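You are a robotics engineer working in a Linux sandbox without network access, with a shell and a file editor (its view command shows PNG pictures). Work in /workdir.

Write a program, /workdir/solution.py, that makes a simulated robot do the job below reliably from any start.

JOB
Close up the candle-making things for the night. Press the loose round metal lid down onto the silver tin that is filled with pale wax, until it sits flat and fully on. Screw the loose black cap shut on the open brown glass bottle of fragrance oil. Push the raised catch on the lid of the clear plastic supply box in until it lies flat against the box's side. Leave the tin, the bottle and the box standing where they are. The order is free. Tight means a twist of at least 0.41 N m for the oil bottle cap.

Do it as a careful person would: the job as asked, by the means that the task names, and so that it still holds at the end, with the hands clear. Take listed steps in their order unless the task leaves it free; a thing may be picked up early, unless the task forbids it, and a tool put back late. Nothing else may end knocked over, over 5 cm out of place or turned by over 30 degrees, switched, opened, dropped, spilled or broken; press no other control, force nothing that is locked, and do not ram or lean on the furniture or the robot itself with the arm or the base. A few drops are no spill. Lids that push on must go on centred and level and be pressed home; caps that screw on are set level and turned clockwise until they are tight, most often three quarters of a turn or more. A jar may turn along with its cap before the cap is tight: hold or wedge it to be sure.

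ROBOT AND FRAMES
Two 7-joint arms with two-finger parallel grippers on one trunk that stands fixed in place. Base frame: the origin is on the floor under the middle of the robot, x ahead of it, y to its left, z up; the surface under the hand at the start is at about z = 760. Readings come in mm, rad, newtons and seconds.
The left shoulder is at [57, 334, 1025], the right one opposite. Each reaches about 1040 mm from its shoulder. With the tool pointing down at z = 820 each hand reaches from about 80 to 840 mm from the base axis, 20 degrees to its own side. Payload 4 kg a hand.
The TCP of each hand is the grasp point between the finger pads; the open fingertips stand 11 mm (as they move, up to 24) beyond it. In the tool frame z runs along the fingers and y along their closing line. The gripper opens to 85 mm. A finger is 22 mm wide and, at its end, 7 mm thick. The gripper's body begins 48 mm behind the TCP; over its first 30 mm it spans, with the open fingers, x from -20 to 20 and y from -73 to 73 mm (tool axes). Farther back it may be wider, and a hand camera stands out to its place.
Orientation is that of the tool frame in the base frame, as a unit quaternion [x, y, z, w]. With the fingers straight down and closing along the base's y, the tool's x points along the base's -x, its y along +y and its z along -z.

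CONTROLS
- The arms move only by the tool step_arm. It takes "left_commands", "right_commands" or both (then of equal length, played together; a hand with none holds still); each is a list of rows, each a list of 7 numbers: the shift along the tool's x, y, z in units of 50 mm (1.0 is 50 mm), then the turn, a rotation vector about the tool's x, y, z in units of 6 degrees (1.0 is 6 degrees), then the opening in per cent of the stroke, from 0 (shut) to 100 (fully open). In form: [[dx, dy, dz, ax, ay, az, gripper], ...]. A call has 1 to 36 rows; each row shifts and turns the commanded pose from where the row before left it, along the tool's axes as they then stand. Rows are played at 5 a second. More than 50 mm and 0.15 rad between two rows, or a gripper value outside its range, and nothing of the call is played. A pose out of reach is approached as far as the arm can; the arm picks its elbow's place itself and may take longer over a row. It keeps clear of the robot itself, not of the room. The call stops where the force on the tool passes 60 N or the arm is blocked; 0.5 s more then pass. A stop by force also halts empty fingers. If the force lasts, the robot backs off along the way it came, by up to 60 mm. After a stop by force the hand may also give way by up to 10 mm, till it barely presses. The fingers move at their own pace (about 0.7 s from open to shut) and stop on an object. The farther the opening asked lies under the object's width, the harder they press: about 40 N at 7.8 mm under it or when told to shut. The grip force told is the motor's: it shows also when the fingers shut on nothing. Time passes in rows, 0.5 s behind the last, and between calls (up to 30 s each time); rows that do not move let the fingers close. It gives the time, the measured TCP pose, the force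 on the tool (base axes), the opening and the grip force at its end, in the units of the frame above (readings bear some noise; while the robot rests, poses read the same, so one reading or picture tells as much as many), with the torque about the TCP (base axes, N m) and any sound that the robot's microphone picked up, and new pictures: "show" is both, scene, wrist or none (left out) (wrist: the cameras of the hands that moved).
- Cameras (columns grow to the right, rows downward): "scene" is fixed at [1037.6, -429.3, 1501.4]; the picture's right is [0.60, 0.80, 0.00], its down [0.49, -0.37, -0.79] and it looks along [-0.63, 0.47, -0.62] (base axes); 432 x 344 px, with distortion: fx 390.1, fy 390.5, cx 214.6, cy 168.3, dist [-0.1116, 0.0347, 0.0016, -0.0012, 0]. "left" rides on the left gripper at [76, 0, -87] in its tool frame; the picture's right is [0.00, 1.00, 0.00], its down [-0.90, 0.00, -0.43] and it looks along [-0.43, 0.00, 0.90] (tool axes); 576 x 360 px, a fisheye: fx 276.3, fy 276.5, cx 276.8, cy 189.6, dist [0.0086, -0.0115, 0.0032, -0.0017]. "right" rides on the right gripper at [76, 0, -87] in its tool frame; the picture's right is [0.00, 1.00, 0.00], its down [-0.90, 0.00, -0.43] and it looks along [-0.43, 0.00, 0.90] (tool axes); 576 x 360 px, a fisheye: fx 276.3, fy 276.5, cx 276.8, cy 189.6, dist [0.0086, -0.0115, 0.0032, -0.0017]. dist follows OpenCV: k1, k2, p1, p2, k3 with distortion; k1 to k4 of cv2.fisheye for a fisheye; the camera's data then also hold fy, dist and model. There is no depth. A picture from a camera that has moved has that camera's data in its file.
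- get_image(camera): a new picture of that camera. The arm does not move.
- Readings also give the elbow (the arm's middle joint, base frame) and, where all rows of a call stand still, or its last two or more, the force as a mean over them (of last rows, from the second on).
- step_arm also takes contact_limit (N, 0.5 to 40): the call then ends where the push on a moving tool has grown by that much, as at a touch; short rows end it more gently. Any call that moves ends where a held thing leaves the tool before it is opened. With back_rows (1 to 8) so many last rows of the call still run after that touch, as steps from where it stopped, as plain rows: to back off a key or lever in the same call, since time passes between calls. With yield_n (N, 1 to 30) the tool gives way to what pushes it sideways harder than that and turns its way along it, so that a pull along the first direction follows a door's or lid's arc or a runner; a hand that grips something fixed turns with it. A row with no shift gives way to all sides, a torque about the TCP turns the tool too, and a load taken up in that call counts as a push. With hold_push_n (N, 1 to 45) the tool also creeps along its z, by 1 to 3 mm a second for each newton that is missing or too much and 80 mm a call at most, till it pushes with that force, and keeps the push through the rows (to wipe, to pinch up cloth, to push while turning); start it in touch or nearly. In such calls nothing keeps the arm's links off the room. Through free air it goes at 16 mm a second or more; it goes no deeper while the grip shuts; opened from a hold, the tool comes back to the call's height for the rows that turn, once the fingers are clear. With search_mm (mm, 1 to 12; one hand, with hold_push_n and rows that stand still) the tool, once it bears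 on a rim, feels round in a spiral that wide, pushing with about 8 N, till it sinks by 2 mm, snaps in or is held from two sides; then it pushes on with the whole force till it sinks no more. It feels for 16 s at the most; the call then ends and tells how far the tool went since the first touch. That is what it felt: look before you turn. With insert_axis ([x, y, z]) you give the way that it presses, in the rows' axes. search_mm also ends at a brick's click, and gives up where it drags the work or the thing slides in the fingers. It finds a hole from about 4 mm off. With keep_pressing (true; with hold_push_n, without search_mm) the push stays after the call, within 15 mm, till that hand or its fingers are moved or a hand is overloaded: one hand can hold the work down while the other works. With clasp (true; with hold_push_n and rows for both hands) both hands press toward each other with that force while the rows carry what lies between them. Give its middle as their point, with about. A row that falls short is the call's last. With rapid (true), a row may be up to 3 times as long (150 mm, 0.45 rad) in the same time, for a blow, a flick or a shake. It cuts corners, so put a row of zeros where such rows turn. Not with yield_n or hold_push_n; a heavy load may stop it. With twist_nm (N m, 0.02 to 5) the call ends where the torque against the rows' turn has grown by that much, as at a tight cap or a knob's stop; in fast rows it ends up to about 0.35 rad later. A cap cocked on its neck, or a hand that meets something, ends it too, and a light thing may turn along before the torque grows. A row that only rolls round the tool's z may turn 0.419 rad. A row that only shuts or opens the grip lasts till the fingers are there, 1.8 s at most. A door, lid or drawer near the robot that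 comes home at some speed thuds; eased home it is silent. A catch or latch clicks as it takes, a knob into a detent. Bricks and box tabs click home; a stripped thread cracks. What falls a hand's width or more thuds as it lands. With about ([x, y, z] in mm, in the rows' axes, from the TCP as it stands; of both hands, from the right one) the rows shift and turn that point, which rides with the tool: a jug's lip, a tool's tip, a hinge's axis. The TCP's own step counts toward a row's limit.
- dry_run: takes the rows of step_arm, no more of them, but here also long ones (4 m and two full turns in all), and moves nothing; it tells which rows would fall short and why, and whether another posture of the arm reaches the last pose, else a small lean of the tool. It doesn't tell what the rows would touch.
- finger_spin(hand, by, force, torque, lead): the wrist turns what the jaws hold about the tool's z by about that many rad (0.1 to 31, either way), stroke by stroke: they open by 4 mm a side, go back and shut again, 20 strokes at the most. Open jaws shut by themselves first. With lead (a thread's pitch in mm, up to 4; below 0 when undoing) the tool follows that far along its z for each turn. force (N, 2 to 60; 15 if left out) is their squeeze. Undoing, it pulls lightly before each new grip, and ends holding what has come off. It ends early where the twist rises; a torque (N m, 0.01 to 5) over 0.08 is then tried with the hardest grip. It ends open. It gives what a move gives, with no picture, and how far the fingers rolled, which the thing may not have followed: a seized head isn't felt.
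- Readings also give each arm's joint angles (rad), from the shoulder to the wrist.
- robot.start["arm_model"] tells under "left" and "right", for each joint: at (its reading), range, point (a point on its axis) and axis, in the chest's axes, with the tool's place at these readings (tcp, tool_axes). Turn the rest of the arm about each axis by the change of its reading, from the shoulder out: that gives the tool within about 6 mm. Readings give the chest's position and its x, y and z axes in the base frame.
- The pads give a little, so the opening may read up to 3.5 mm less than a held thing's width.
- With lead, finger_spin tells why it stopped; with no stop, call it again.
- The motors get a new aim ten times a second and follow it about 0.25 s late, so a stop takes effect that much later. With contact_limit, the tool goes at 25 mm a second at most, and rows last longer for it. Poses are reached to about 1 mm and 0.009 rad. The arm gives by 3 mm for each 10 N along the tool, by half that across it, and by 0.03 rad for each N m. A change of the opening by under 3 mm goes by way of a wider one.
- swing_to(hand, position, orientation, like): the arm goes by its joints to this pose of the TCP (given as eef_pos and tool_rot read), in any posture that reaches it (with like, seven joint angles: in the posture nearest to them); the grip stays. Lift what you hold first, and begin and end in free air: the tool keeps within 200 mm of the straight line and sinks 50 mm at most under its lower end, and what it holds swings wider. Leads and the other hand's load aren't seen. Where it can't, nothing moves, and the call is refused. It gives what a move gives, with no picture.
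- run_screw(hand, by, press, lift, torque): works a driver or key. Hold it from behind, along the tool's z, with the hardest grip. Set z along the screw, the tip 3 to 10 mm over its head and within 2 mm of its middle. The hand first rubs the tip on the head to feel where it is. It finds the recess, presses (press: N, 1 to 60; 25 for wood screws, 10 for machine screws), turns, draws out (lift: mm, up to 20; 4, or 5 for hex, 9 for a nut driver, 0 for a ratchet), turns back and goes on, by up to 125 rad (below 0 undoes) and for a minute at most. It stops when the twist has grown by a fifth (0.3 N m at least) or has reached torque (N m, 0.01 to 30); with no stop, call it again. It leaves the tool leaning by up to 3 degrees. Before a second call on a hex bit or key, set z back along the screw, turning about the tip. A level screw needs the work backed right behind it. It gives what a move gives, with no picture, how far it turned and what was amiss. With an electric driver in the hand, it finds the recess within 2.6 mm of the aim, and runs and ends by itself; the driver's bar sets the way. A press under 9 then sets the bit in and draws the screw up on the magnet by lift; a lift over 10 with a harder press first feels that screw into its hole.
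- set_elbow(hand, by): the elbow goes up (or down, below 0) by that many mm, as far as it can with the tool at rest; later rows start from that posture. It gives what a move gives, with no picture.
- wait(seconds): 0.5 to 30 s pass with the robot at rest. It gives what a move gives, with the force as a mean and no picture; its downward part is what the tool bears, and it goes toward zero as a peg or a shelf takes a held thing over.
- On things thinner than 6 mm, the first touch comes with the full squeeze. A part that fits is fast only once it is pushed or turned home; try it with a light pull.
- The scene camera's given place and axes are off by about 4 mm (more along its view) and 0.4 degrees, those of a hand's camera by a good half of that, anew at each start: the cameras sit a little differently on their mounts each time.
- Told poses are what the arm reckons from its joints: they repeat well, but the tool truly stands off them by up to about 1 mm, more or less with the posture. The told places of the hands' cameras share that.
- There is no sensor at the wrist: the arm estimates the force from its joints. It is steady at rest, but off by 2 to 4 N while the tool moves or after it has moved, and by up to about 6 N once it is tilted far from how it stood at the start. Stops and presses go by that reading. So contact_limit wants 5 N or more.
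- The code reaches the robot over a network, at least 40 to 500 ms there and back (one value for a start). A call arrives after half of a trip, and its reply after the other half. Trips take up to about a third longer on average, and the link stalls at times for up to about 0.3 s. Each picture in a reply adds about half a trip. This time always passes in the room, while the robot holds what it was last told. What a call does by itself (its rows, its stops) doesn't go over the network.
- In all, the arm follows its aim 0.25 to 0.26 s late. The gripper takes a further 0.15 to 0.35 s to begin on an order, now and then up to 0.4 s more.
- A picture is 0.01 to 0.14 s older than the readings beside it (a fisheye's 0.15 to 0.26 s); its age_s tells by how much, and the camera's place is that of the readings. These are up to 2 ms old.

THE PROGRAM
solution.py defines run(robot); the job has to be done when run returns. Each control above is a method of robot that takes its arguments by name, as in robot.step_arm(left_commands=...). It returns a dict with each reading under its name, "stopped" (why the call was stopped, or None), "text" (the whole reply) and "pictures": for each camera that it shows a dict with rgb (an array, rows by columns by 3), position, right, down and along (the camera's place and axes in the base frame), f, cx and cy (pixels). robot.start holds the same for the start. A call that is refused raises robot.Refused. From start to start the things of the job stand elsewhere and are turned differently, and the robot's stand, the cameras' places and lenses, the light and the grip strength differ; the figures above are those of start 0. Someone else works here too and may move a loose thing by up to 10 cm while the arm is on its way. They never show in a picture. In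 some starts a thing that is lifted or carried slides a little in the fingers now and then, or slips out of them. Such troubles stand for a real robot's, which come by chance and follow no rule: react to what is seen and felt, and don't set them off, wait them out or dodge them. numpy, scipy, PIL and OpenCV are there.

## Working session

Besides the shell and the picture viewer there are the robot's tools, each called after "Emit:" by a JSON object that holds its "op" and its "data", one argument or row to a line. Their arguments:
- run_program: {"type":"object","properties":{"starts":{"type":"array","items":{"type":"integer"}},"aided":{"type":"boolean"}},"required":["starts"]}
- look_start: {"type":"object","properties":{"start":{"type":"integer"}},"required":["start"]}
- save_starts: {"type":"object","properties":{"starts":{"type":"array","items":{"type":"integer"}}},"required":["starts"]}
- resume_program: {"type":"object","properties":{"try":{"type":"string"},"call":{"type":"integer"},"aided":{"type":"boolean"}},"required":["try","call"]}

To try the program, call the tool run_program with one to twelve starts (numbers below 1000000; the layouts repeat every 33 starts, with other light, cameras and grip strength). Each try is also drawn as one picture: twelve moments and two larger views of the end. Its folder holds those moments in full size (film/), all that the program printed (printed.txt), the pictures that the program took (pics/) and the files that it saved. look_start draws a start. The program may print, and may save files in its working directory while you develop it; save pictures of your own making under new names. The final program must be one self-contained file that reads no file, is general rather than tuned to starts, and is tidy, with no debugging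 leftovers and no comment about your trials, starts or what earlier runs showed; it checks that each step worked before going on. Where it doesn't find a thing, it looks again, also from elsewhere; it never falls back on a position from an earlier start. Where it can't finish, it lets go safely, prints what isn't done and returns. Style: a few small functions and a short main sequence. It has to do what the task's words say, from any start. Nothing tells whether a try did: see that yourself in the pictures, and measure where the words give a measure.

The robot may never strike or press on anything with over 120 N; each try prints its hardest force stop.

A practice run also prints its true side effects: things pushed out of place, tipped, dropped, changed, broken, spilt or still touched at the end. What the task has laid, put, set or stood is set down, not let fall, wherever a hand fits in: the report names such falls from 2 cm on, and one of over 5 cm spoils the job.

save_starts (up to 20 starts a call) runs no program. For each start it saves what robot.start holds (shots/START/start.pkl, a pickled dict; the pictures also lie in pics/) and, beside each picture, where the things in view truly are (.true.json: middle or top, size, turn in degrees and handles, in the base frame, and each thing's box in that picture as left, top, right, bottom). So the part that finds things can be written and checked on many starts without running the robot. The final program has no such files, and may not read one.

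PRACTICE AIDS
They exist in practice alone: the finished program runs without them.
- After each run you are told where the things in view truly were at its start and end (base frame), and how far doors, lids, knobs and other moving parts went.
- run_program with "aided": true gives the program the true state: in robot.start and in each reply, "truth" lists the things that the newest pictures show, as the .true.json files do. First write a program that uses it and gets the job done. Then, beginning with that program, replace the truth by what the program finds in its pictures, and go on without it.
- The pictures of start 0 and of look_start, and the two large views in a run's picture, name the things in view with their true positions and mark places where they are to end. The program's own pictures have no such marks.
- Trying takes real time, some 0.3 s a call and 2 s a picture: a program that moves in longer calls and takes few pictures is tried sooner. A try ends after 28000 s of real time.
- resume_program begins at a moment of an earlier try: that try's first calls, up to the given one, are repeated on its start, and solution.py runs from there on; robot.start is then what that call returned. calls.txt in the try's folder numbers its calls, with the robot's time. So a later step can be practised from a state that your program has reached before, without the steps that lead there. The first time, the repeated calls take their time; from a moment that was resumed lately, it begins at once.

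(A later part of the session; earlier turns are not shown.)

```bash
cd /workdir && ls dev && wc -l solution.py && cat dev/build.sh && cat dev/d_tasks.py
```

```text
a_head.py
b_motion.py
build.sh
c_truth.py
c_vision.py
cal.pkl
d_tasks.py
data.py
e1.py
e10.py
e2.py
e3.py
e4.py
e5.py
e6.py
e7.py
e8.py
e9.py
geo.py
h1.py
k1.py
lib.py
ll.sh
mont.py
mont2.py
p2.py
p3.py
pk.py
plan_test.py
scene0.png
scene1.png
scene2.png
sets.py
show.py
t.py
t2.py
t3.py
tw.py
v.png
v1.py
v2.png
v2.py
v3.py
vt.py
wr.png
x1.py
x10.py
x2.py
x3.py
x4.py
x5.py
x6.py
x7.py
x8.py
x9.py
x_common.py
z_debug.py
1064 solution.py
#!/bin/bash
# usage: build.sh truth | debug | final
cd /workdir/dev
case $1 in
 truth) cat a_head.py b_motion.py c_truth.py d_tasks.py z_debug.py > ../solution.py;;
 debug) cat a_head.py b_motion.py c_vision.py d_tasks.py z_debug.py > ../solution.py;;
 final) cat a_head.py b_motion.py c_vision.py d_tasks.py | grep -v '#D$' > ../solution.py;;
esac
python3 -m py_compile ../solution.py && wc -l ../solution.py


# ---------------------------------------------------------------- setting a cover on its vessel

def need(places, thing):
    if thing not in places:
        raise Trouble(f"the {thing.name} was not found")
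    return places[thing]


def jaw_for(cover):
    return min(OPEN, 2 * cover.radius + 20)


def grasp_plan(arm, cover, thing, places, lean):
    """The cost and heading for holding the cover where it lies, or on and just short of its vessel."""
    turn, tilt = (15, 12) if cover == LID else (0, 0)

    def poses(heading):
        foot = at(places[thing], TABLE)
        grasps = [(foot, heading + turn, lean), (foot, heading - turn, lean)]
        if thing != cover:
            rim = foot + thing.height * UP
            grasps = [(rim + 10 * UP - 25 * level(heading), heading, lean),
                      (rim - 8 * UP, heading + turn, lean - tilt),
                      (rim - 8 * UP, heading - turn, lean + tilt)]
        return [grasp_pose(foot, 2 * cover.radius, *angles) for foot, *angles in grasps]

    return best_heading(arm, places[thing], poses, jaw_for(cover), obstacles(places, but=(cover, thing)))


def choose_carrier(arms, cover, vessel, places):
    options = [(max(grasp_plan(arm, cover, thing, places, lean)[0] for thing in (cover, vessel))
                + lean / 5, arm, lean) for arm in arms for lean in (20, 26, 32, 38)]
    return cheapest(options, cover)


def home_in(arm, cover, thing, places, lean):
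    """Look at the cover or its vessel from close above; seek it anew if it has been moved."""
    short = 0.0 if thing == cover else cover.radius - 3 + 3 * (lean - 20)
    for _ in range(4):
        before = need(places, thing)
        heading, = cheapest([grasp_plan(arm, cover, thing, places, lean)], thing)
        TAG[0] = 'inspect ' + NAMES[thing] + (' held' if thing != cover else '')  #D
        picture = arm.look_down(before, heading, lean, short)
        foot = fit_round(picture, thing, at(before, TABLE), (14, 14, 0))
        if foot is None:
            del places[thing]
            places.update(survey(arm, thing))
            continue
        places[thing] = at(foot, 0.0)
        if np.linalg.norm(places[thing] - before) < 8:
            return heading, picture
    raise Trouble(f"the {thing.name} is not where it seemed to be")


def reach_round(arm, thing, foot, heading, lean):
    """Lower the open fingers on either side of a thing, down to a foot."""
    pose = grasp_pose(foot, 2 * thing.radius, heading, lean)
    arm.grip(jaw_for(thing))
    arm.go_over(pose)
    if arm.feel(pose[0] + 3 * UP - arm.pos, 8.0, 5.0):
        raise Trouble(f"the fingers met something on the way down to the {thing.name}")


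def facing(arm, thing, foot, heading, lean):
    """The nearest heading at which the pads lie flat on two of the lid's or the tin's twelve facets."""
    turns, widths = np.array([-10, 0, 10]), []
    for turn in turns:
        arm.move(*grasp_pose(foot, 2 * thing.radius, heading + turn, lean), within=1.0)
        widths.append(arm.grip(2 * thing.radius - 6))
        arm.grip(jaw_for(thing))
    found = heading + np.angle(-np.dot(widths, np.exp(12j * np.radians(turns))), deg=True) / 12
    y0 = TRUTH[NAMES[thing]]['yaw'] if TRUTH else 0  #D
    LOG(f'facing {thing.name} {widths} {heading:.0f} -> {found:.1f}', arm)  #D
    if TRUTH: dlog('   facing: was', ((y0 - found) % 30 - 15).round(1), 'is', ((TRUTH[NAMES[thing]]['yaw'] - found) % 30 - 15).round(1))  #D
    return found


def tin_facing(arm, places, lean):
    heading, _ = home_in(arm, LID, TIN, places, lean)
    foot = at(places[TIN], TABLE + TIN.height - 14)
    reach_round(arm, TIN, foot, heading, lean)
    return facing(arm, TIN, foot, heading, lean)


def pick_up(arm, cover, places, lean):
    heading, _ = home_in(arm, cover, cover, places, lean)
    foot = at(places[cover], TABLE)
    reach_round(arm, cover, foot, heading, lean)
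    if cover == LID:
        heading = facing(arm, LID, foot, heading, lean)
    arm.move(*grasp_pose(foot, 2 * cover.radius, heading, lean), within=1.0)
    if abs(arm.grip(0.0) - 2 * cover.radius) > 3.5:
        raise Trouble(f"the fingers missed the {cover.name}")
    LOG(f'gripped {arm.read("opening")}', arm, None, True)  #D
    arm.taken_from = arm.pos, arm.rot


def check_held(arm, cover):
    if abs(arm.read("opening") - 2 * cover.radius) > 4:
        raise Trouble(f"the {cover.name} has slipped out of the fingers")


class Aim(namedtuple("Aim", "rim grip heading lean")):
    """A vessel's rim, the foot of the held cover in the tool frame, and the hand's attitude."""

    def pose(self, ahead, above, tilt=0.0, aside=0.0):
        """The pose that holds the cover's foot so far from the middle of the rim."""
        rot = attitude(self.heading, self.lean + tilt)
        foot = self.rim + turned(np.array([[ahead, aside, above]]), self.heading)[0]
        return foot - rot.apply(self.grip), rot

    def height(self, arm):
        """How far the cover's foot is above the rim."""
        return (arm.pos + arm.rot.apply(self.grip) - self.rim)[2]


def take_aim(arm, cover, vessel, places, lean):
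    """Line the held cover up with its vessel, both seen in one picture; tell how far it has slid."""
    heading, picture = home_in(arm, cover, vessel, places, lean)
    check_held(arm, cover)
    expected = arm.pos - grasp_pose(np.zeros(3), 2 * cover.radius, heading, lean)[0]
    foot = held_foot(picture, cover, expected, heading)
    rim = at(places[vessel], TABLE + vessel.height)
    return Aim(rim, arm.rot.inv().apply(foot - arm.pos), heading, lean), (expected - foot)[2]


def stands_at(arm, vessel, aim, within):
    """Bring the cover just short of its vessel and look whether that is still at its place."""
    arm.move(*aim.pose(-25, 16), step=15.0)
    TAG[0] = 'near ' + NAMES[vessel]  #D
    foot, arc = at(aim.rim, TABLE), aim.heading + np.arange(-75, 76)
    seen = fit_round(arm.look(), vessel, foot, (within + 3, within + 3, 0), arc)
    return seen is not None and np.linalg.norm(seen - foot) < within


def lower_cap(arm, aim):
    """Bring the cap down level on the bottle's neck; tell whether it sinks over it."""
    arm.move(*aim.pose(0, 12), step=15.0, within=1.0)
    touched = arm.feel(-30 * UP, 6.0, 1.5)
    LOG(f'sunk {-aim.height(arm):.1f} {touched}', arm)  #D
    return touched and -14 < aim.height(arm) < -3


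def take_lid_off(arm, aim):
    """Lift the lid and lay it down; but if the tin comes along, leave it on. Tell whether it is off."""
    arm.move(*aim.pose(0, 16), step=5.0)
    if stands_at(arm, TIN, aim, 14.0):
        arm.lay_down()
        return True
    arm.move(*aim.pose(0, 16), step=5.0)
    LOG('tin came along', arm)  #D
    return not arm.feel(-30 * UP, 10.0, 2.0)


def hook_lid(arm, aim, slid, side):
    """Hook the tilted lid's edge over the tin's rim, draw the tin into it and fold the lid down.

    Tell whether it is on. One that has slid far or tipped in the fingers is laid down again.
    """
    arm.move(*aim.pose(0, 14, aside=12), step=15.0, within=1.0)
    arm.feel(-22 * UP, 5.0, 1.5)
    check_held(arm, LID)
    rim = aim.height(arm)  #D
    if not -5 < slid + aim.height(arm) < MOST_SLIDE:
        LOG(f'rim {rim:.1f} slid {slid:.1f}', arm)  #D
        arm.lay_down()
        return False
    aim = aim._replace(rim=aim.rim + aim.height(arm) * UP)
    hook = [(-9, 3, 0), (-9, 3, 12), (3, 3, 12), (4, -2, 2)]
    arm.glide([aim.pose(0, 3, aside=12)]
              + [aim.pose(side * ahead, above, side * tilt) for ahead, above, tilt in hook], 15.0)
    arm.feel(-18 * UP, 7.0, 1.5)
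    aim = aim._replace(rim=aim.rim + 4 * side * level(aim.heading))
    LOG(f'hook {side} rim {rim:.1f} slid {slid:.1f} sunk {-aim.height(arm):.1f}', arm)  #D
    if aim.height(arm) > -1.5:
        return False
    if aim.height(arm) > -6.5:
        arm.glide([aim.pose(0, aim.height(arm) - 2, -6 * side)], 15.0)
        arm.feel(-10 * UP, 10.0, 1.5)
        LOG(f'   countered, sunk {-aim.height(arm):.1f}', arm)  #D
    return aim.height(arm) < -6.5 or not take_lid_off(arm, aim)


def put_on(arms, cover, vessel, places):
    """Put the loose cover on its vessel; while it does not sink, try again with it turned a little."""
    arm, lean = choose_carrier(arms, cover, vessel, places)
    dlog(cover.name, 'by', arm.side, lean)  #D
    facet = tin_facing(arm, places, lean) if cover == LID else None
    turns = iter(zip((1, -1) * 4, (0, 0, 6, -6, 12, -12, 0, 15)))
    for _ in range(8):
        if not arm.taken_from:
            pick_up(arm, cover, places, lean)
        aim, slid = take_aim(arm, cover, vessel, places, lean)
        if cover == LID:
            if slid > MOST_SLIDE:
                dlog('slid', slid)  #D
                arm.lay_down()
                continue
            side, turn = next(turns)
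            aim = aim._replace(heading=aim.heading + (facet + turn - aim.heading + 15) % 30 - 15)
        arm.go_over(aim.pose(-25, 16))
        if not stands_at(arm, vessel, aim, 3.5):
            continue
        if hook_lid(arm, aim, slid, side) if cover == LID else lower_cap(arm, aim):
            arm.let_go()
            del places[cover]
            return
    raise Trouble(f"the {cover.name} would not go on the {vessel.name}")


# ---------------------------------------------------------------- the tin

def choose_presser(arms, places):
    top, around, options = at(places[TIN], TABLE + TIN.height), obstacles(places, but=(TIN,)), []
    for arm in arms:
        for lean in (8, 14, 20, 26, 32):
            cost, heading = best_heading(arm, top, lambda h: [tip_pose(top, attitude(h, lean), -1)],
                                         0.0, around)
            options.append((cost + lean / 4, arm, heading, lean))
    return cheapest(options, TIN)


def press_lid(arm, place, heading, lean):
    """Press in the middle, then all round; give how high the lid stands at the spots round it."""
    pos, rot = tip_pose(at(place, TABLE + TIN.height + 3), attitude(heading, lean), -1)
    arm.grip(0.0)
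    arm.go_over((pos, rot))
    arm.move(pos + 18 * UP, rot)
    if not arm.feel(-28 * UP, 5.0, 2.0) or arm.pos[2] > pos[2] + 6:
        raise Trouble("the lid is not over the tin's rim")
    LOG(f'first touch {arm.pos[2] - pos[2]:.1f}', arm, None, True)  #D
    arm.feel(-45 * UP, 28.0, 3.0)
    heights = []
    for turn in (180, 90, 270, 0):
        arm.shift(12 * UP)
        arm.move(pos + 19 * level(heading + turn) + 12 * UP, rot)
        arm.feel(-35 * UP, 15.0, 3.0)
        heights.append(arm.pos[2] - pos[2])
    arm.let_go()
    return np.array(heights)


def close_tin(arms):
    places = survey(arms[0], LID)
    need(places, TIN)
    if LID in places:
        put_on(arms, LID, TIN, places)
    arm, heading, lean = choose_presser(arms, places)
    arm.partner.park()
    TAG[0] = 'inspect tin lid on'  #D
    picture = arm.look_down(places[TIN], heading, 20)
    foot = fit_round(picture, LID, at(places[TIN], TABLE + TIN.height - 8), (16, 16, 0))
    if foot is None:
        raise Trouble("the lid is not on the tin")
    heights = press_lid(arm, foot, heading, lean)
    LOG(f'heights {arm.side} {lean} {np.round(heights, 1)}', arm)  #D
    if np.abs(heights).max() > 3 or np.ptp(heights) > 1.5:
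        raise Trouble("the lid does not sit flat and fully on")


# ---------------------------------------------------------------- the bottle

def hold_pose(place, heading, back=0.0):
    """The nearly level hand whose fingertips take the bottle just under its shoulder."""
    rot = attitude(heading, 80)
    return at(place, TABLE + 45) - rot.apply([0, 0, 13.0 + back]), rot


def turn_pose(place, heading, lean):
    return grasp_pose(at(place, TABLE + BOTTLE.height - 10), 2 * CAP.radius, heading, lean)


@lru_cache(None)
def clash(apart, lean):
    """How crowded the turning hand is by the holding one, with their headings so far apart."""
    holder = spatial.cKDTree(hand_points(hold_pose((0, 0), 0.0), 2 * BOTTLE.radius))
    return crowding(turn_pose((0, 0), apart, lean), 44.0, holder) if 15 <= apart <= 180 else np.inf


def choose_holder(arms, places):
    """The holding arm and its heading; the other's first heading, lean and turn for each stroke."""
    place, around, options = places[BOTTLE], obstacles(places, but=(BOTTLE,)), []
    for holder in arms:
        holds, turns = (5 * round(arm.bearing(place) / 5) + np.arange(-75, 76, 5)
                        for arm in (holder, holder.partner))
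        hold_costs = [max(pose_cost(holder, hold_pose(place, heading, back), 62.0, around)
                          for back in (0, 40)) for heading in holds]
        hold_costs += np.maximum(0, np.abs(holds) - 50) / 2    # keep out from behind the bottle
        for lean in (8, 16, 24, 32, 40):
            turn_costs = [pose_cost(holder.partner, turn_pose(place, heading, lean), 44.0, around)
                          for heading in turns]
            for (hold, hold_cost), sweep in product(zip(holds, hold_costs), (45, 30, 20)):
                costs = np.add(turn_costs, [clash(apart, lean) for apart in holder.outward * (turns - hold)])
                strokes = np.lib.stride_tricks.sliding_window_view(costs, 1 + sweep // 5).max(axis=1)
                options.append((hold_cost + strokes.min() + lean / 5 + 300 / sweep, holder, hold,
                                turns[strokes.argmin()] + sweep, lean, sweep))
    dlog('holder cost', round(min(o[0] for o in options), 1))  #D
    return cheapest(options, BOTTLE)


def hold_bottle(holder, place, heading):
    pos, rot = hold_pose(place, heading, 40)
    holder.grip(62.0)
    holder.swing((at(pos - 60 * level(heading), 1000.0), rot), LEVEL_POSTURE)
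    holder.go_over((pos, rot))
    TAG[0] = 'inspect fragrance oil bottle side'  #D
    if not bottle_ahead(holder.look(), place, heading):
        raise Trouble("the bottle has been moved")
    if (holder.feel(pos - holder.pos, 10.0, 5.0)
            or holder.feel(hold_pose(place, heading)[0] - holder.pos, 10.0, 5.0)):
        raise Trouble("the holding hand met something")
    holder.move(*hold_pose(place, heading), within=1.0)
    if abs(holder.grip(0.0) - 2 * BOTTLE.radius) > 4:
        raise Trouble("the fingers missed the bottle")


def turn_about(arm, place, angle):
    """Turn the hand about the upright axis through a place; give the twist that both hands feel."""
    axis, count = at(place, 0.0), int(np.ceil(abs(angle) / 5.0))
    turns = [Rotation.from_euler("z", angle * k / count, degrees=True) for k in range(1, count + 1)]
    if arm.follow([(axis + turn.apply(arm.pos - axis), turn * arm.rot) for turn in turns]):
        raise Trouble(f"the turning hand was stopped: {arm.reply['stopped']}")
    return (arm.read("torque")[2] - arm.reply[f"{arm.partner.side}_torque"][2]) / 2


def stroke(turner, place, left, readings):
    """Turn the gripped cap on, slowly once it resists; tell whether it has become tight.

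    The twist is taken against the earlier readings, which begin with six of the empty hand.
    """
    twists = [0.0]
    while left > 0:
        step = min(left, 5 if max(twists[-2:]) > 0.18 else 10)
        left -= step
        readings.append(turn_about(turner, place, -step))
        twists = np.array(readings) - np.median(readings[:max(6, len(readings) - 10)])
        if twists[-3:].mean() > 0.58 or twists[-8:].mean() > 0.5:
            return True
    return False


def screw_tight(turner, place, heading, lean, sweep):
    pose = turn_pose(place, heading, lean)
    turner.grip(44.0)
    turner.go_over(pose, SAFE + 80)
    if turner.feel(pose[0] - turner.pos, 8.0, 4.0):
        raise Trouble("the fingers met something on the way down to the cap")
    readings = [turn_about(turner, place, -sweep / 6) for _ in range(6)]
    dlog('idle', np.round(readings, 2))  #D
    for _ in range(720 // sweep):
        turn_about(turner, place, sweep)
        turner.move(*pose, within=1.0)
        if abs(turner.grip(0.0) - 2 * CAP.radius) > 3:
            raise Trouble("the fingers missed the cap")
        n, w, f = len(readings), turner.read('opening'), turner.read('grasp_force')  #D
        turner.shift(-6 * UP)
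        tight = stroke(turner, place, sweep, readings)
        LOG(f'stroke w {w} f {f} z {turner.pos[2]-pose[0][2]:.1f} F {turner.read("ft_force").round()} {np.round(readings[n:]-np.median(readings[:max(6, len(readings) - 10)]),2).tolist()}', turner, None, quiet=not tight)  #D
        turner.shift(6 * UP)
        turner.grip(44.0)
        if tight:
            return
    raise Trouble("the cap did not get tight")


def close_bottle(arms):
    places = survey(arms[0], CAP)
    need(places, BOTTLE)
    if CAP in places:
        put_on(arms, CAP, BOTTLE, places)
    holder, hold_heading, turn_heading, lean, sweep = choose_holder(arms, places)
    dlog('hold by', holder.side, hold_heading, turn_heading, lean, sweep)  #D
    turner = holder.partner
    holder.park()
    TAG[0] = 'inspect fragrance oil bottle on'  #D
    picture = turner.look_down(places[BOTTLE], turner.bearing(places[BOTTLE]), max(20, lean))
    place = fit_round(picture, BOTTLE, at(places[BOTTLE], TABLE), (10, 10, 0))
    if place is None:
        raise Trouble("the bottle is not where it seemed to be")
    turner.park()
    hold_bottle(holder, place, hold_heading)
    screw_tight(turner, place, turn_heading, lean, sweep)


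# ---------------------------------------------------------------- the box

def steadying_pose(holder, places, push):
    """Where the shut fingers bear on the box's lid, clear of the hand that pushes."""
    spot = at(places[BOX], TABLE + BOX.height) + turned(np.array([[75, 60 * holder.outward, 0]]), places[BOX][2])[0]
    pusher = [hand_points((push[0] + rise * UP, push[1]), 0.0) for rise in (0, 30, 60)]
    around, options = obstacles(places, but=(BOX,), also=pusher), []
    for lean in (20, 30, 40, 50, 58):
        cost, heading = best_heading(holder, spot, lambda h: [tip_pose(spot, attitude(h, lean), -1)],
                                     0.0, around)
        options.append((cost + lean / 10, heading, lean))
    dlog('box held', holder.side, np.round(min(options), 1))  #D
    return tip_pose(spot, attitude(*cheapest(options, BOX)), -1)


def push_catch(pusher, places):
    """With the box held down by the other hand, fold the tab down and push it in."""
    holder, heading = pusher.partner, places[BOX][2]
    hinge, inward = at(places[BOX], TABLE + HINGE_HEIGHT), level(heading)
    push = tip_pose(hinge - 12 * inward - 11 * UP, attitude(heading, 12), +1)
    press = steadying_pose(holder, places, push)
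    for arm, pose in ((pusher, push), (holder, press)):
        arm.grip(0.0)
        arm.go_over(pose)
    if not holder.feel(press[0] - 12 * UP - holder.pos, 6.0, 3.0):
        raise Trouble("there is no box under the steadying hand")
    LOG(f'box top {holder.pos[2]-press[0][2]:.1f}', holder, None, True)  #D
    holder.shift(-14 * UP, 4.0)
    pusher.feel(push[0] - pusher.pos, 10.0)
    LOG('down', pusher, push[0], True)  #D
    pusher.feel(14 * inward, 8.0, 2.0)
    LOG('pushed', pusher, push[0], True)  #D
    pusher.shift(-15 * inward)
    holder.park()
    pusher.let_go()


def close_box(arms):
    places = survey(arms[0])
    need(places, BOX)
    pusher = min(arms, key=lambda arm: np.linalg.norm((places[BOX] - arm.shoulder)[:2]))
    for pushes in range(3):
        TAG[0] = 'inspect supply box catch' + (' after' if pushes else '')  #D
        picture = pusher.look_down(places[BOX], places[BOX][2], 20)
        places[BOX] = fit_box(picture, places[BOX])
        if pushes and not catch_stands_out(picture, places[BOX]):
            return
        push_catch(pusher, places)
    raise Trouble("the catch does not lie flat")


# ---------------------------------------------------------------- main sequence

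def clear_hands(arms):
    """Lay down what is carried, let go of all else and draw back, the upper hand first."""
    for arm in sorted(arms, key=lambda arm: arm.lies_level):
        if arm.taken_from and arm.read("opening") > 10:
            arm.lay_down()
        arm.park()


def run(robot):
    arms = [Arm(robot, "left"), Arm(robot, "right")]
    for arm, partner in zip(arms, arms[::-1]):
        arm.partner = partner
        arm.swing(arm.lookout(*PARKED), UPRIGHT_POSTURE)
    jobs = {"pressing the lid on the tin": close_tin,
            "screwing the cap on the bottle": close_bottle,
            "pushing in the box's catch": close_box}
    for _ in range(3):
        for name, job in list(jobs.items()):
            try:
                job(arms)
                del jobs[name]
            except (Trouble, robot.Refused) as trouble:
                print(f"Trouble with {name}: {trouble}")
            clear_hands(arms)
    for name in jobs:
        print(f"Not done: {name}")
```

```bash
cd /workdir && cat dev/a_head.py dev/b_motion.py
```

```text
"""Close up the candle-making things: lid on the tin, cap on the bottle, catch in."""
from collections import namedtuple
from functools import lru_cache
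from itertools import product

import cv2
import numpy as np
from scipy import ndimage, signal, spatial
from scipy.spatial.transform import Rotation

# Lengths are in mm, angles in degrees, forces in N and twists in N m.
# A thing's place is (x, y, heading); that of the box is at the hinge of its catch.
# Rings are the (radius, height) of the circles that can form a round thing's outline.
Round = namedtuple("Round", "name radius height rings")
LID = Round("tin lid", 35.5, 12.0, ((34.0, 1.0), (33.5, 9.0)))
TIN = Round("tin", 32.0, 44.0, ((32.0, 1.0), (32.0, 44.0)))
CAP = Round("bottle cap", 15.0, 12.0, ((14.5, 0.5), (14.3, 11.5)))
BOTTLE = Round("oil bottle", 20.0, 80.0, ((19.6, 1.0), (19.6, 52.0), (12.0, 80.0)))
BOX = namedtuple("Box", "name length depth height")("supply box", 200.0, 130.0, 75.0)
HINGE_HEIGHT = 52.0

# Edges as (start, end, normal toward the paler side), mirrored in y. Those of the box are
# measured from the hinge, x into the box; those of the open fingers' pads in the tool frame.
BOX_EDGES = [((-3, 20, 0), (-3, 34, 0), (1, 0, 0)), ((-2, 35, 0), (1, 35, 0), (0, -1, 0)),
             ((1.5, 38, 0), (1.5, 80, 0), (1, 0, 0)), ((5, 0, 0), (5, 80, 0), (-1, 0, 0)),
             ((-16, 18.5, 0), (-5, 18.5, 0), (0, -1, 0)), ((-17.5, 0, 0), (-17.5, 17, 0), (1, 0, 0))]
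PAD_EDGES = [((-10.4, 42.5, -24), (-10.4, 42.5, 7), (-1, 0, 0)),
             ((11.6, 42.5, -24), (11.6, 42.5, 7), (1, 0, 0)),
             ((-7, 42.5, 10.5), (8, 42.5, 10.5), (0, 0, 1.5)),
             ((11.6, 43.5, -27), (11.6, 49.5, -27), (0, 0, 1))]

CELL = 1.5                   # of the map on which things are looked for
MAP = np.moveaxis(np.mgrid[430:1000:CELL, -480:560:CELL, 0:1][..., 0], 0, -1)
BOX_HEADINGS = np.arange(-40.0, 41.0, 5.0)
LEAST_EVIDENCE = {TIN: 0.4, BOX: 0.35, BOTTLE: 0.5, LID: 0.45, CAP: 0.66}
LEAST_FIT = {TIN: 0.36, BOX: 0.6, BOTTLE: 0.55, LID: 0.38, CAP: 0.55}

TABLE = 760.0
SAFE = TABLE + 100.0         # fingertips and what they carry travel at this height
UP = np.array([0.0, 0.0, 1.0])
OPEN = 85.0
MOST_SLIDE = 7.0             # a lid that has slid farther down in the fingers is gripped anew
CAMERA = np.array([76.0, 0.0, -87.0])    # this and the next two are in the tool frame
WRIST = np.array([0.0, 0.0, -309.5])
HAND_BLOCKS = [np.s_[-57:-36:10, -18:19:9, -114:-77:9], np.s_[37:98:10, -18:19:9, -110:-77:8],
               np.s_[37:77:13, -46:47:11.5, -158:-135:11]]
PARKED = (480.0, 320.0)
LOOKOUTS = [[(510.0, 60.0), (640.0, 140.0), PARKED],
            [(430.0, 140.0), (590.0, 30.0), (620.0, 320.0), PARKED]]
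UPRIGHT_POSTURE = [0.1, 0.6, -0.4, 1.3, 0.4, 0.8, -0.4]
LEVEL_POSTURE = [0.0, 1.2, -0.5, 1.8, 0.3, -1.2, 0.3]


class Trouble(Exception):
    """A step did not work out; it may be tried again."""
# ---------------------------------------------------------------- geometry

def level(heading):
    angle = np.radians(heading)
    return np.stack([np.cos(angle), np.sin(angle), 0.0 * angle], axis=-1)


def at(xy, z):
    return np.array([xy[0], xy[1], z], float)


def attitude(heading, lean):
    """Fingers down but leaning toward the heading, closing level, the camera on top."""
    return Rotation.from_euler("ZYX", [heading, -lean, 180.0], degrees=True)


def between(start, end, step, angle):
    """Poses from one to another, at most a step and an angle apart."""
    shift, turn = end[0] - start[0], (start[1].inv() * end[1]).as_rotvec(degrees=True)
    count = 1 + int(max(np.linalg.norm(shift) / step, np.linalg.norm(turn) / angle))
    return [(start[0] + part * shift, start[1] * Rotation.from_rotvec(part * turn, degrees=True))
            for part in np.arange(1, count + 1) / count]


def finger_length(opening):
    """How far the fingertips stand beyond the TCP."""
    return np.interp(opening, [0, 30, 50, 70, 85], [23.5, 23.2, 20.8, 16.0, 10.5])


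def tip_pose(point, rot, corner):
    """The pose that puts the front (+1) or lower (-1) corner of the shut fingers on a point."""
    return point - rot.apply([11.0 * corner, 0.0, finger_length(0)]), rot


def grasp_pose(foot, width, heading, lean):
    """The pose that grips a low disc, the fingers' lower corners just over its foot."""
    rot = attitude(heading, lean)
    tips = foot + max(4.0, lean / 5.5) * level(heading) + (1.5 + 11.0 * np.sin(np.radians(lean))) * UP
    return tips - rot.apply([0.0, 0.0, finger_length(width)]), rot


@lru_cache(None)
def hand_shape(opening):
    """Points on the outside of the fingers, the hand, its cameras and the wrist."""
    tip, half, knuckles = finger_length(opening), opening / 2, 63.0 + 0.12 * opening
    z, half_x, half_y = np.transpose([
        (-350, 45, 45), (-145, 38, 38), (-98, 38, 42), (-78, 22, knuckles), (-48, 20, knuckles),
        (tip - 40, 14, min(73, half + 33)), (tip - 12, 11, half + 8), (tip, 11, half + 7)])
    ring = level(np.arange(0.0, 360.0, 10.0))
    ring = np.sign(ring) * np.abs(ring) ** 0.6
    sections = [ring * [np.interp(height, z, half_x), np.interp(height, z, half_y), 0] + height * UP
                for height in np.arange(tip, -350, -8)]
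    return np.vstack(sections + [np.mgrid[block].reshape(3, -1).T for block in HAND_BLOCKS])


def hand_points(pose, opening):
    return pose[0] + pose[1].apply(hand_shape(opening))


def solid_points(thing, place):
    """Points that fill a thing that stands on the table."""
    if thing == BOX:
        deep, wide, z = np.mgrid[-18:BOX.depth:8, -BOX.length / 2:BOX.length / 2 + 1:8,
                                 BOX.height:0:-8].reshape(3, -1, 1)
        keep = ((deep >= -4) | (np.abs(wide) < 22))[:, 0]
        points = deep * level(place[2]) + wide * level(place[2] + 90) + z * UP
        return at(place, TABLE) + points[keep]
    r = thing.radius + 3.0
    points = np.mgrid[-r:r:5, -r:r:5, thing.height + 5:0:-8].reshape(3, -1).T
    return at(place, TABLE) + points[np.hypot(*points.T[:2]) <= r]


def obstacles(places, but=(), also=()):
    clouds = [solid_points(thing, place) for thing, place in places.items() if thing not in but]
    return spatial.cKDTree(np.vstack([np.zeros((1, 3)), *clouds, *also]))


def crowding(pose, opening, around):
    """0 for a hand that is well clear of what is around it, and without bound where it touches."""
    gap = around.query(hand_points(pose, opening), distance_upper_bound=30)[0].min()
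    return max(0, 22 - gap) ** 2 / 10 if gap > 4 else np.inf


def pose_cost(arm, pose, opening, around):
    """Small for a pose well within reach, clear of things and facing away from the shoulder."""
    pos, rot = pose
    reach = np.linalg.norm(pos + rot.apply(WRIST) - arm.shoulder)
    if not 330 < reach < 712:
        return np.inf
    askew = rot.apply([0, 1, 0]) @ level(arm.bearing(pos))
    return crowding(pose, opening, around) + max(0, reach - 670) / 10 + 4 * askew ** 2


def best_heading(arm, xy, poses_for, opening, around):
    """The cost and the heading at which the arm takes the poses most easily."""
    costs = [(max(pose_cost(arm, pose, opening, around) for pose in poses_for(heading)), heading)
             for heading in arm.bearing(xy) + np.arange(-80, 81, 8)]
    return min(costs)


def cheapest(options, thing):
    """Of the tuples (cost, ...), what follows the lowest cost."""
    cost, *choice = min(options, key=lambda option: option[0])
    if cost == np.inf:
        raise Trouble(f"no clear way to reach the {thing.name}")
    return choice


# ---------------------------------------------------------------- arms

class Arm:
    """One arm. Every move starts from the measured pose."""

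    def __init__(self, robot, side):
        self.robot, self.side, self.reply = robot, side, robot.start
        self.outward = 1 if side == "left" else -1
        self.shoulder = np.array([57.0, 334.0 * self.outward, 1025.0])
        self.asked_opening = OPEN
        self.lies_level = False
        self.taken_from = None      # the pose at which it picked up what it carries
        self.camera_errors = []
        self.partner = None

    def read(self, name):
        return np.array(self.reply[f"{self.side}_{name}"], float)

    @property
    def pos(self):
        return self.read("eef_pos")

    @property
    def rot(self):
        return Rotation.from_quat(self.read("tool_rot"))

    def bearing(self, xy):
        return np.degrees(np.arctan2(xy[1] - self.shoulder[1], xy[0] - self.shoulder[0]))

    def follow(self, poses, **options):
        """Play one row for each pose; tell whether the call was stopped."""
        rows, pos, rot = [], self.pos, self.rot
        for next_pos, next_rot in poses:
            shift = rot.inv().apply(next_pos - pos) / 50
            turn = (rot.inv() * next_rot).as_rotvec(degrees=True) / 6
            rows.append([*shift.tolist(), *turn.tolist(), 100 * self.asked_opening / OPEN])
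            pos, rot = next_pos, next_rot
        for first in range(0, len(rows), 36):
            commands = {f"{self.side}_commands": rows[first:first + 36]}
            self.reply = self.robot.step_arm(**commands, **options)
            if self.reply["stopped"]:
                return True
        return False

    def line(self, pos, rot, step):
        return between((self.pos, self.rot), (pos, rot), step, 7.0)

    def move(self, pos, rot=None, step=30.0, within=2.0):
        """Go through free air to a pose, and correct what is left over."""
        rot = self.rot if rot is None else rot
        for _ in range(4):
            poses = self.line(pos, rot, step)
            if self.follow(poses + poses[-1:]):
                raise Trouble(f"the {self.side} hand was stopped: {self.reply['stopped']}")
            miss = np.linalg.norm(self.pos - pos)
            askew = np.degrees((self.rot.inv() * rot).magnitude())
            if miss < within and askew < 1:
                return
        if miss > 3 or askew > 2:
            raise Trouble(f"the {self.side} hand fell {miss:.0f} mm short")

    def shift(self, vector, step=10.0):
        """Shift the commanded pose; against something, the arm's give turns this into a push."""
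        self.follow(self.line(self.pos + vector, self.rot, step))

    def feel(self, vector, force=6.0, step=4.0):
        """Shift until the push has grown by the force; tell whether it did."""
        return self.follow(self.line(self.pos + vector, self.rot, step), contact_limit=force)

    def glide(self, poses, force):
        """Pass slowly through the poses, unless the push grows by the force."""
        legs = zip([(self.pos, self.rot), *poses], poses)
        path = [pose for start, end in legs for pose in between(start, end, 2.0, 2.0)]
        self.follow(path + path[-1:], contact_limit=force)

    def grip(self, opening):
        if opening != self.asked_opening:
            self.asked_opening = opening
            self.follow([(self.pos, self.rot)] * 2)
        return float(self.read("opening"))

    def rise(self):
        """Go straight up until the fingertips are over everything."""
        lowest = hand_points((self.pos, self.rot), self.asked_opening)[:, 2].min()
        if lowest < SAFE - 3:
            self.move(self.pos + (SAFE - lowest) * UP, step=20.0, within=5.0)

    def go_over(self, pose, height=SAFE):
        """Travel over everything to a pose, or to straight above it if it lies lower."""
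        self.rise()
        lowest = hand_points(pose, self.asked_opening)[:, 2].min()
        self.move(pose[0] + max(0.0, height - lowest) * UP, pose[1])

    def swing(self, pose, posture):
        self.reply = self.robot.swing_to(hand=self.side, position=pose[0].tolist(),
                                         orientation=pose[1].as_quat().tolist(), like=posture)
        self.lies_level = posture is LEVEL_POSTURE

    def lookout(self, x, y):
        return np.array([x, y * self.outward, 1030.0]), attitude(0, 32)

    def let_go(self):
        """Open the fingers a little, draw clear and open them fully."""
        if self.read("opening") > 10:
            self.grip(min(OPEN, max(self.asked_opening, self.read("opening") + 20)))
        self.taken_from = None
        if self.lies_level:
            self.move(self.pos - self.rot.apply([0, 0, 40.0]), step=10.0, within=5.0)
        self.rise()
        self.grip(OPEN)

    def lay_down(self):
        """Put what is carried back where it was picked up."""
        self.go_over(self.taken_from)
        self.feel(self.taken_from[0] - self.pos, 6.0)
        self.let_go()

    def park(self):
        """Let go and draw back high up to the arm's own side."""
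        pose = self.lookout(*PARKED)
        if np.linalg.norm(self.pos - pose[0]) < 6 and self.asked_opening == OPEN:
            return
        self.let_go()
        if self.lies_level:
            self.move(at(self.pos, 1000.0), within=5.0)
            self.swing(pose, UPRIGHT_POSTURE)
        else:
            self.move(at(self.pos, max(self.pos[2], 950.0)), within=5.0)
            self.move(*pose, step=45.0, within=5.0)

    def look(self):
        """A picture from the hand, with the camera's place put right by the sight of the fingers."""
        picture = dict(self.robot.get_image(camera=self.side)["pictures"][self.side])
        if self.asked_opening == OPEN:
            self.camera_errors.append(camera_error(picture, self.pos, self.rot))
        error = self.rot.apply(np.median(self.camera_errors, axis=0))
        return {**picture, "position": picture["position"] + error}

    def look_down(self, place, heading, lean, short=0.0):
        """A picture from travelling height, straight above a place or so far short of it."""
        rot = attitude(heading, lean)
        self.go_over((at(place, TABLE) - short * level(heading) - rot.apply(CAMERA), rot))
        return self.look()
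```

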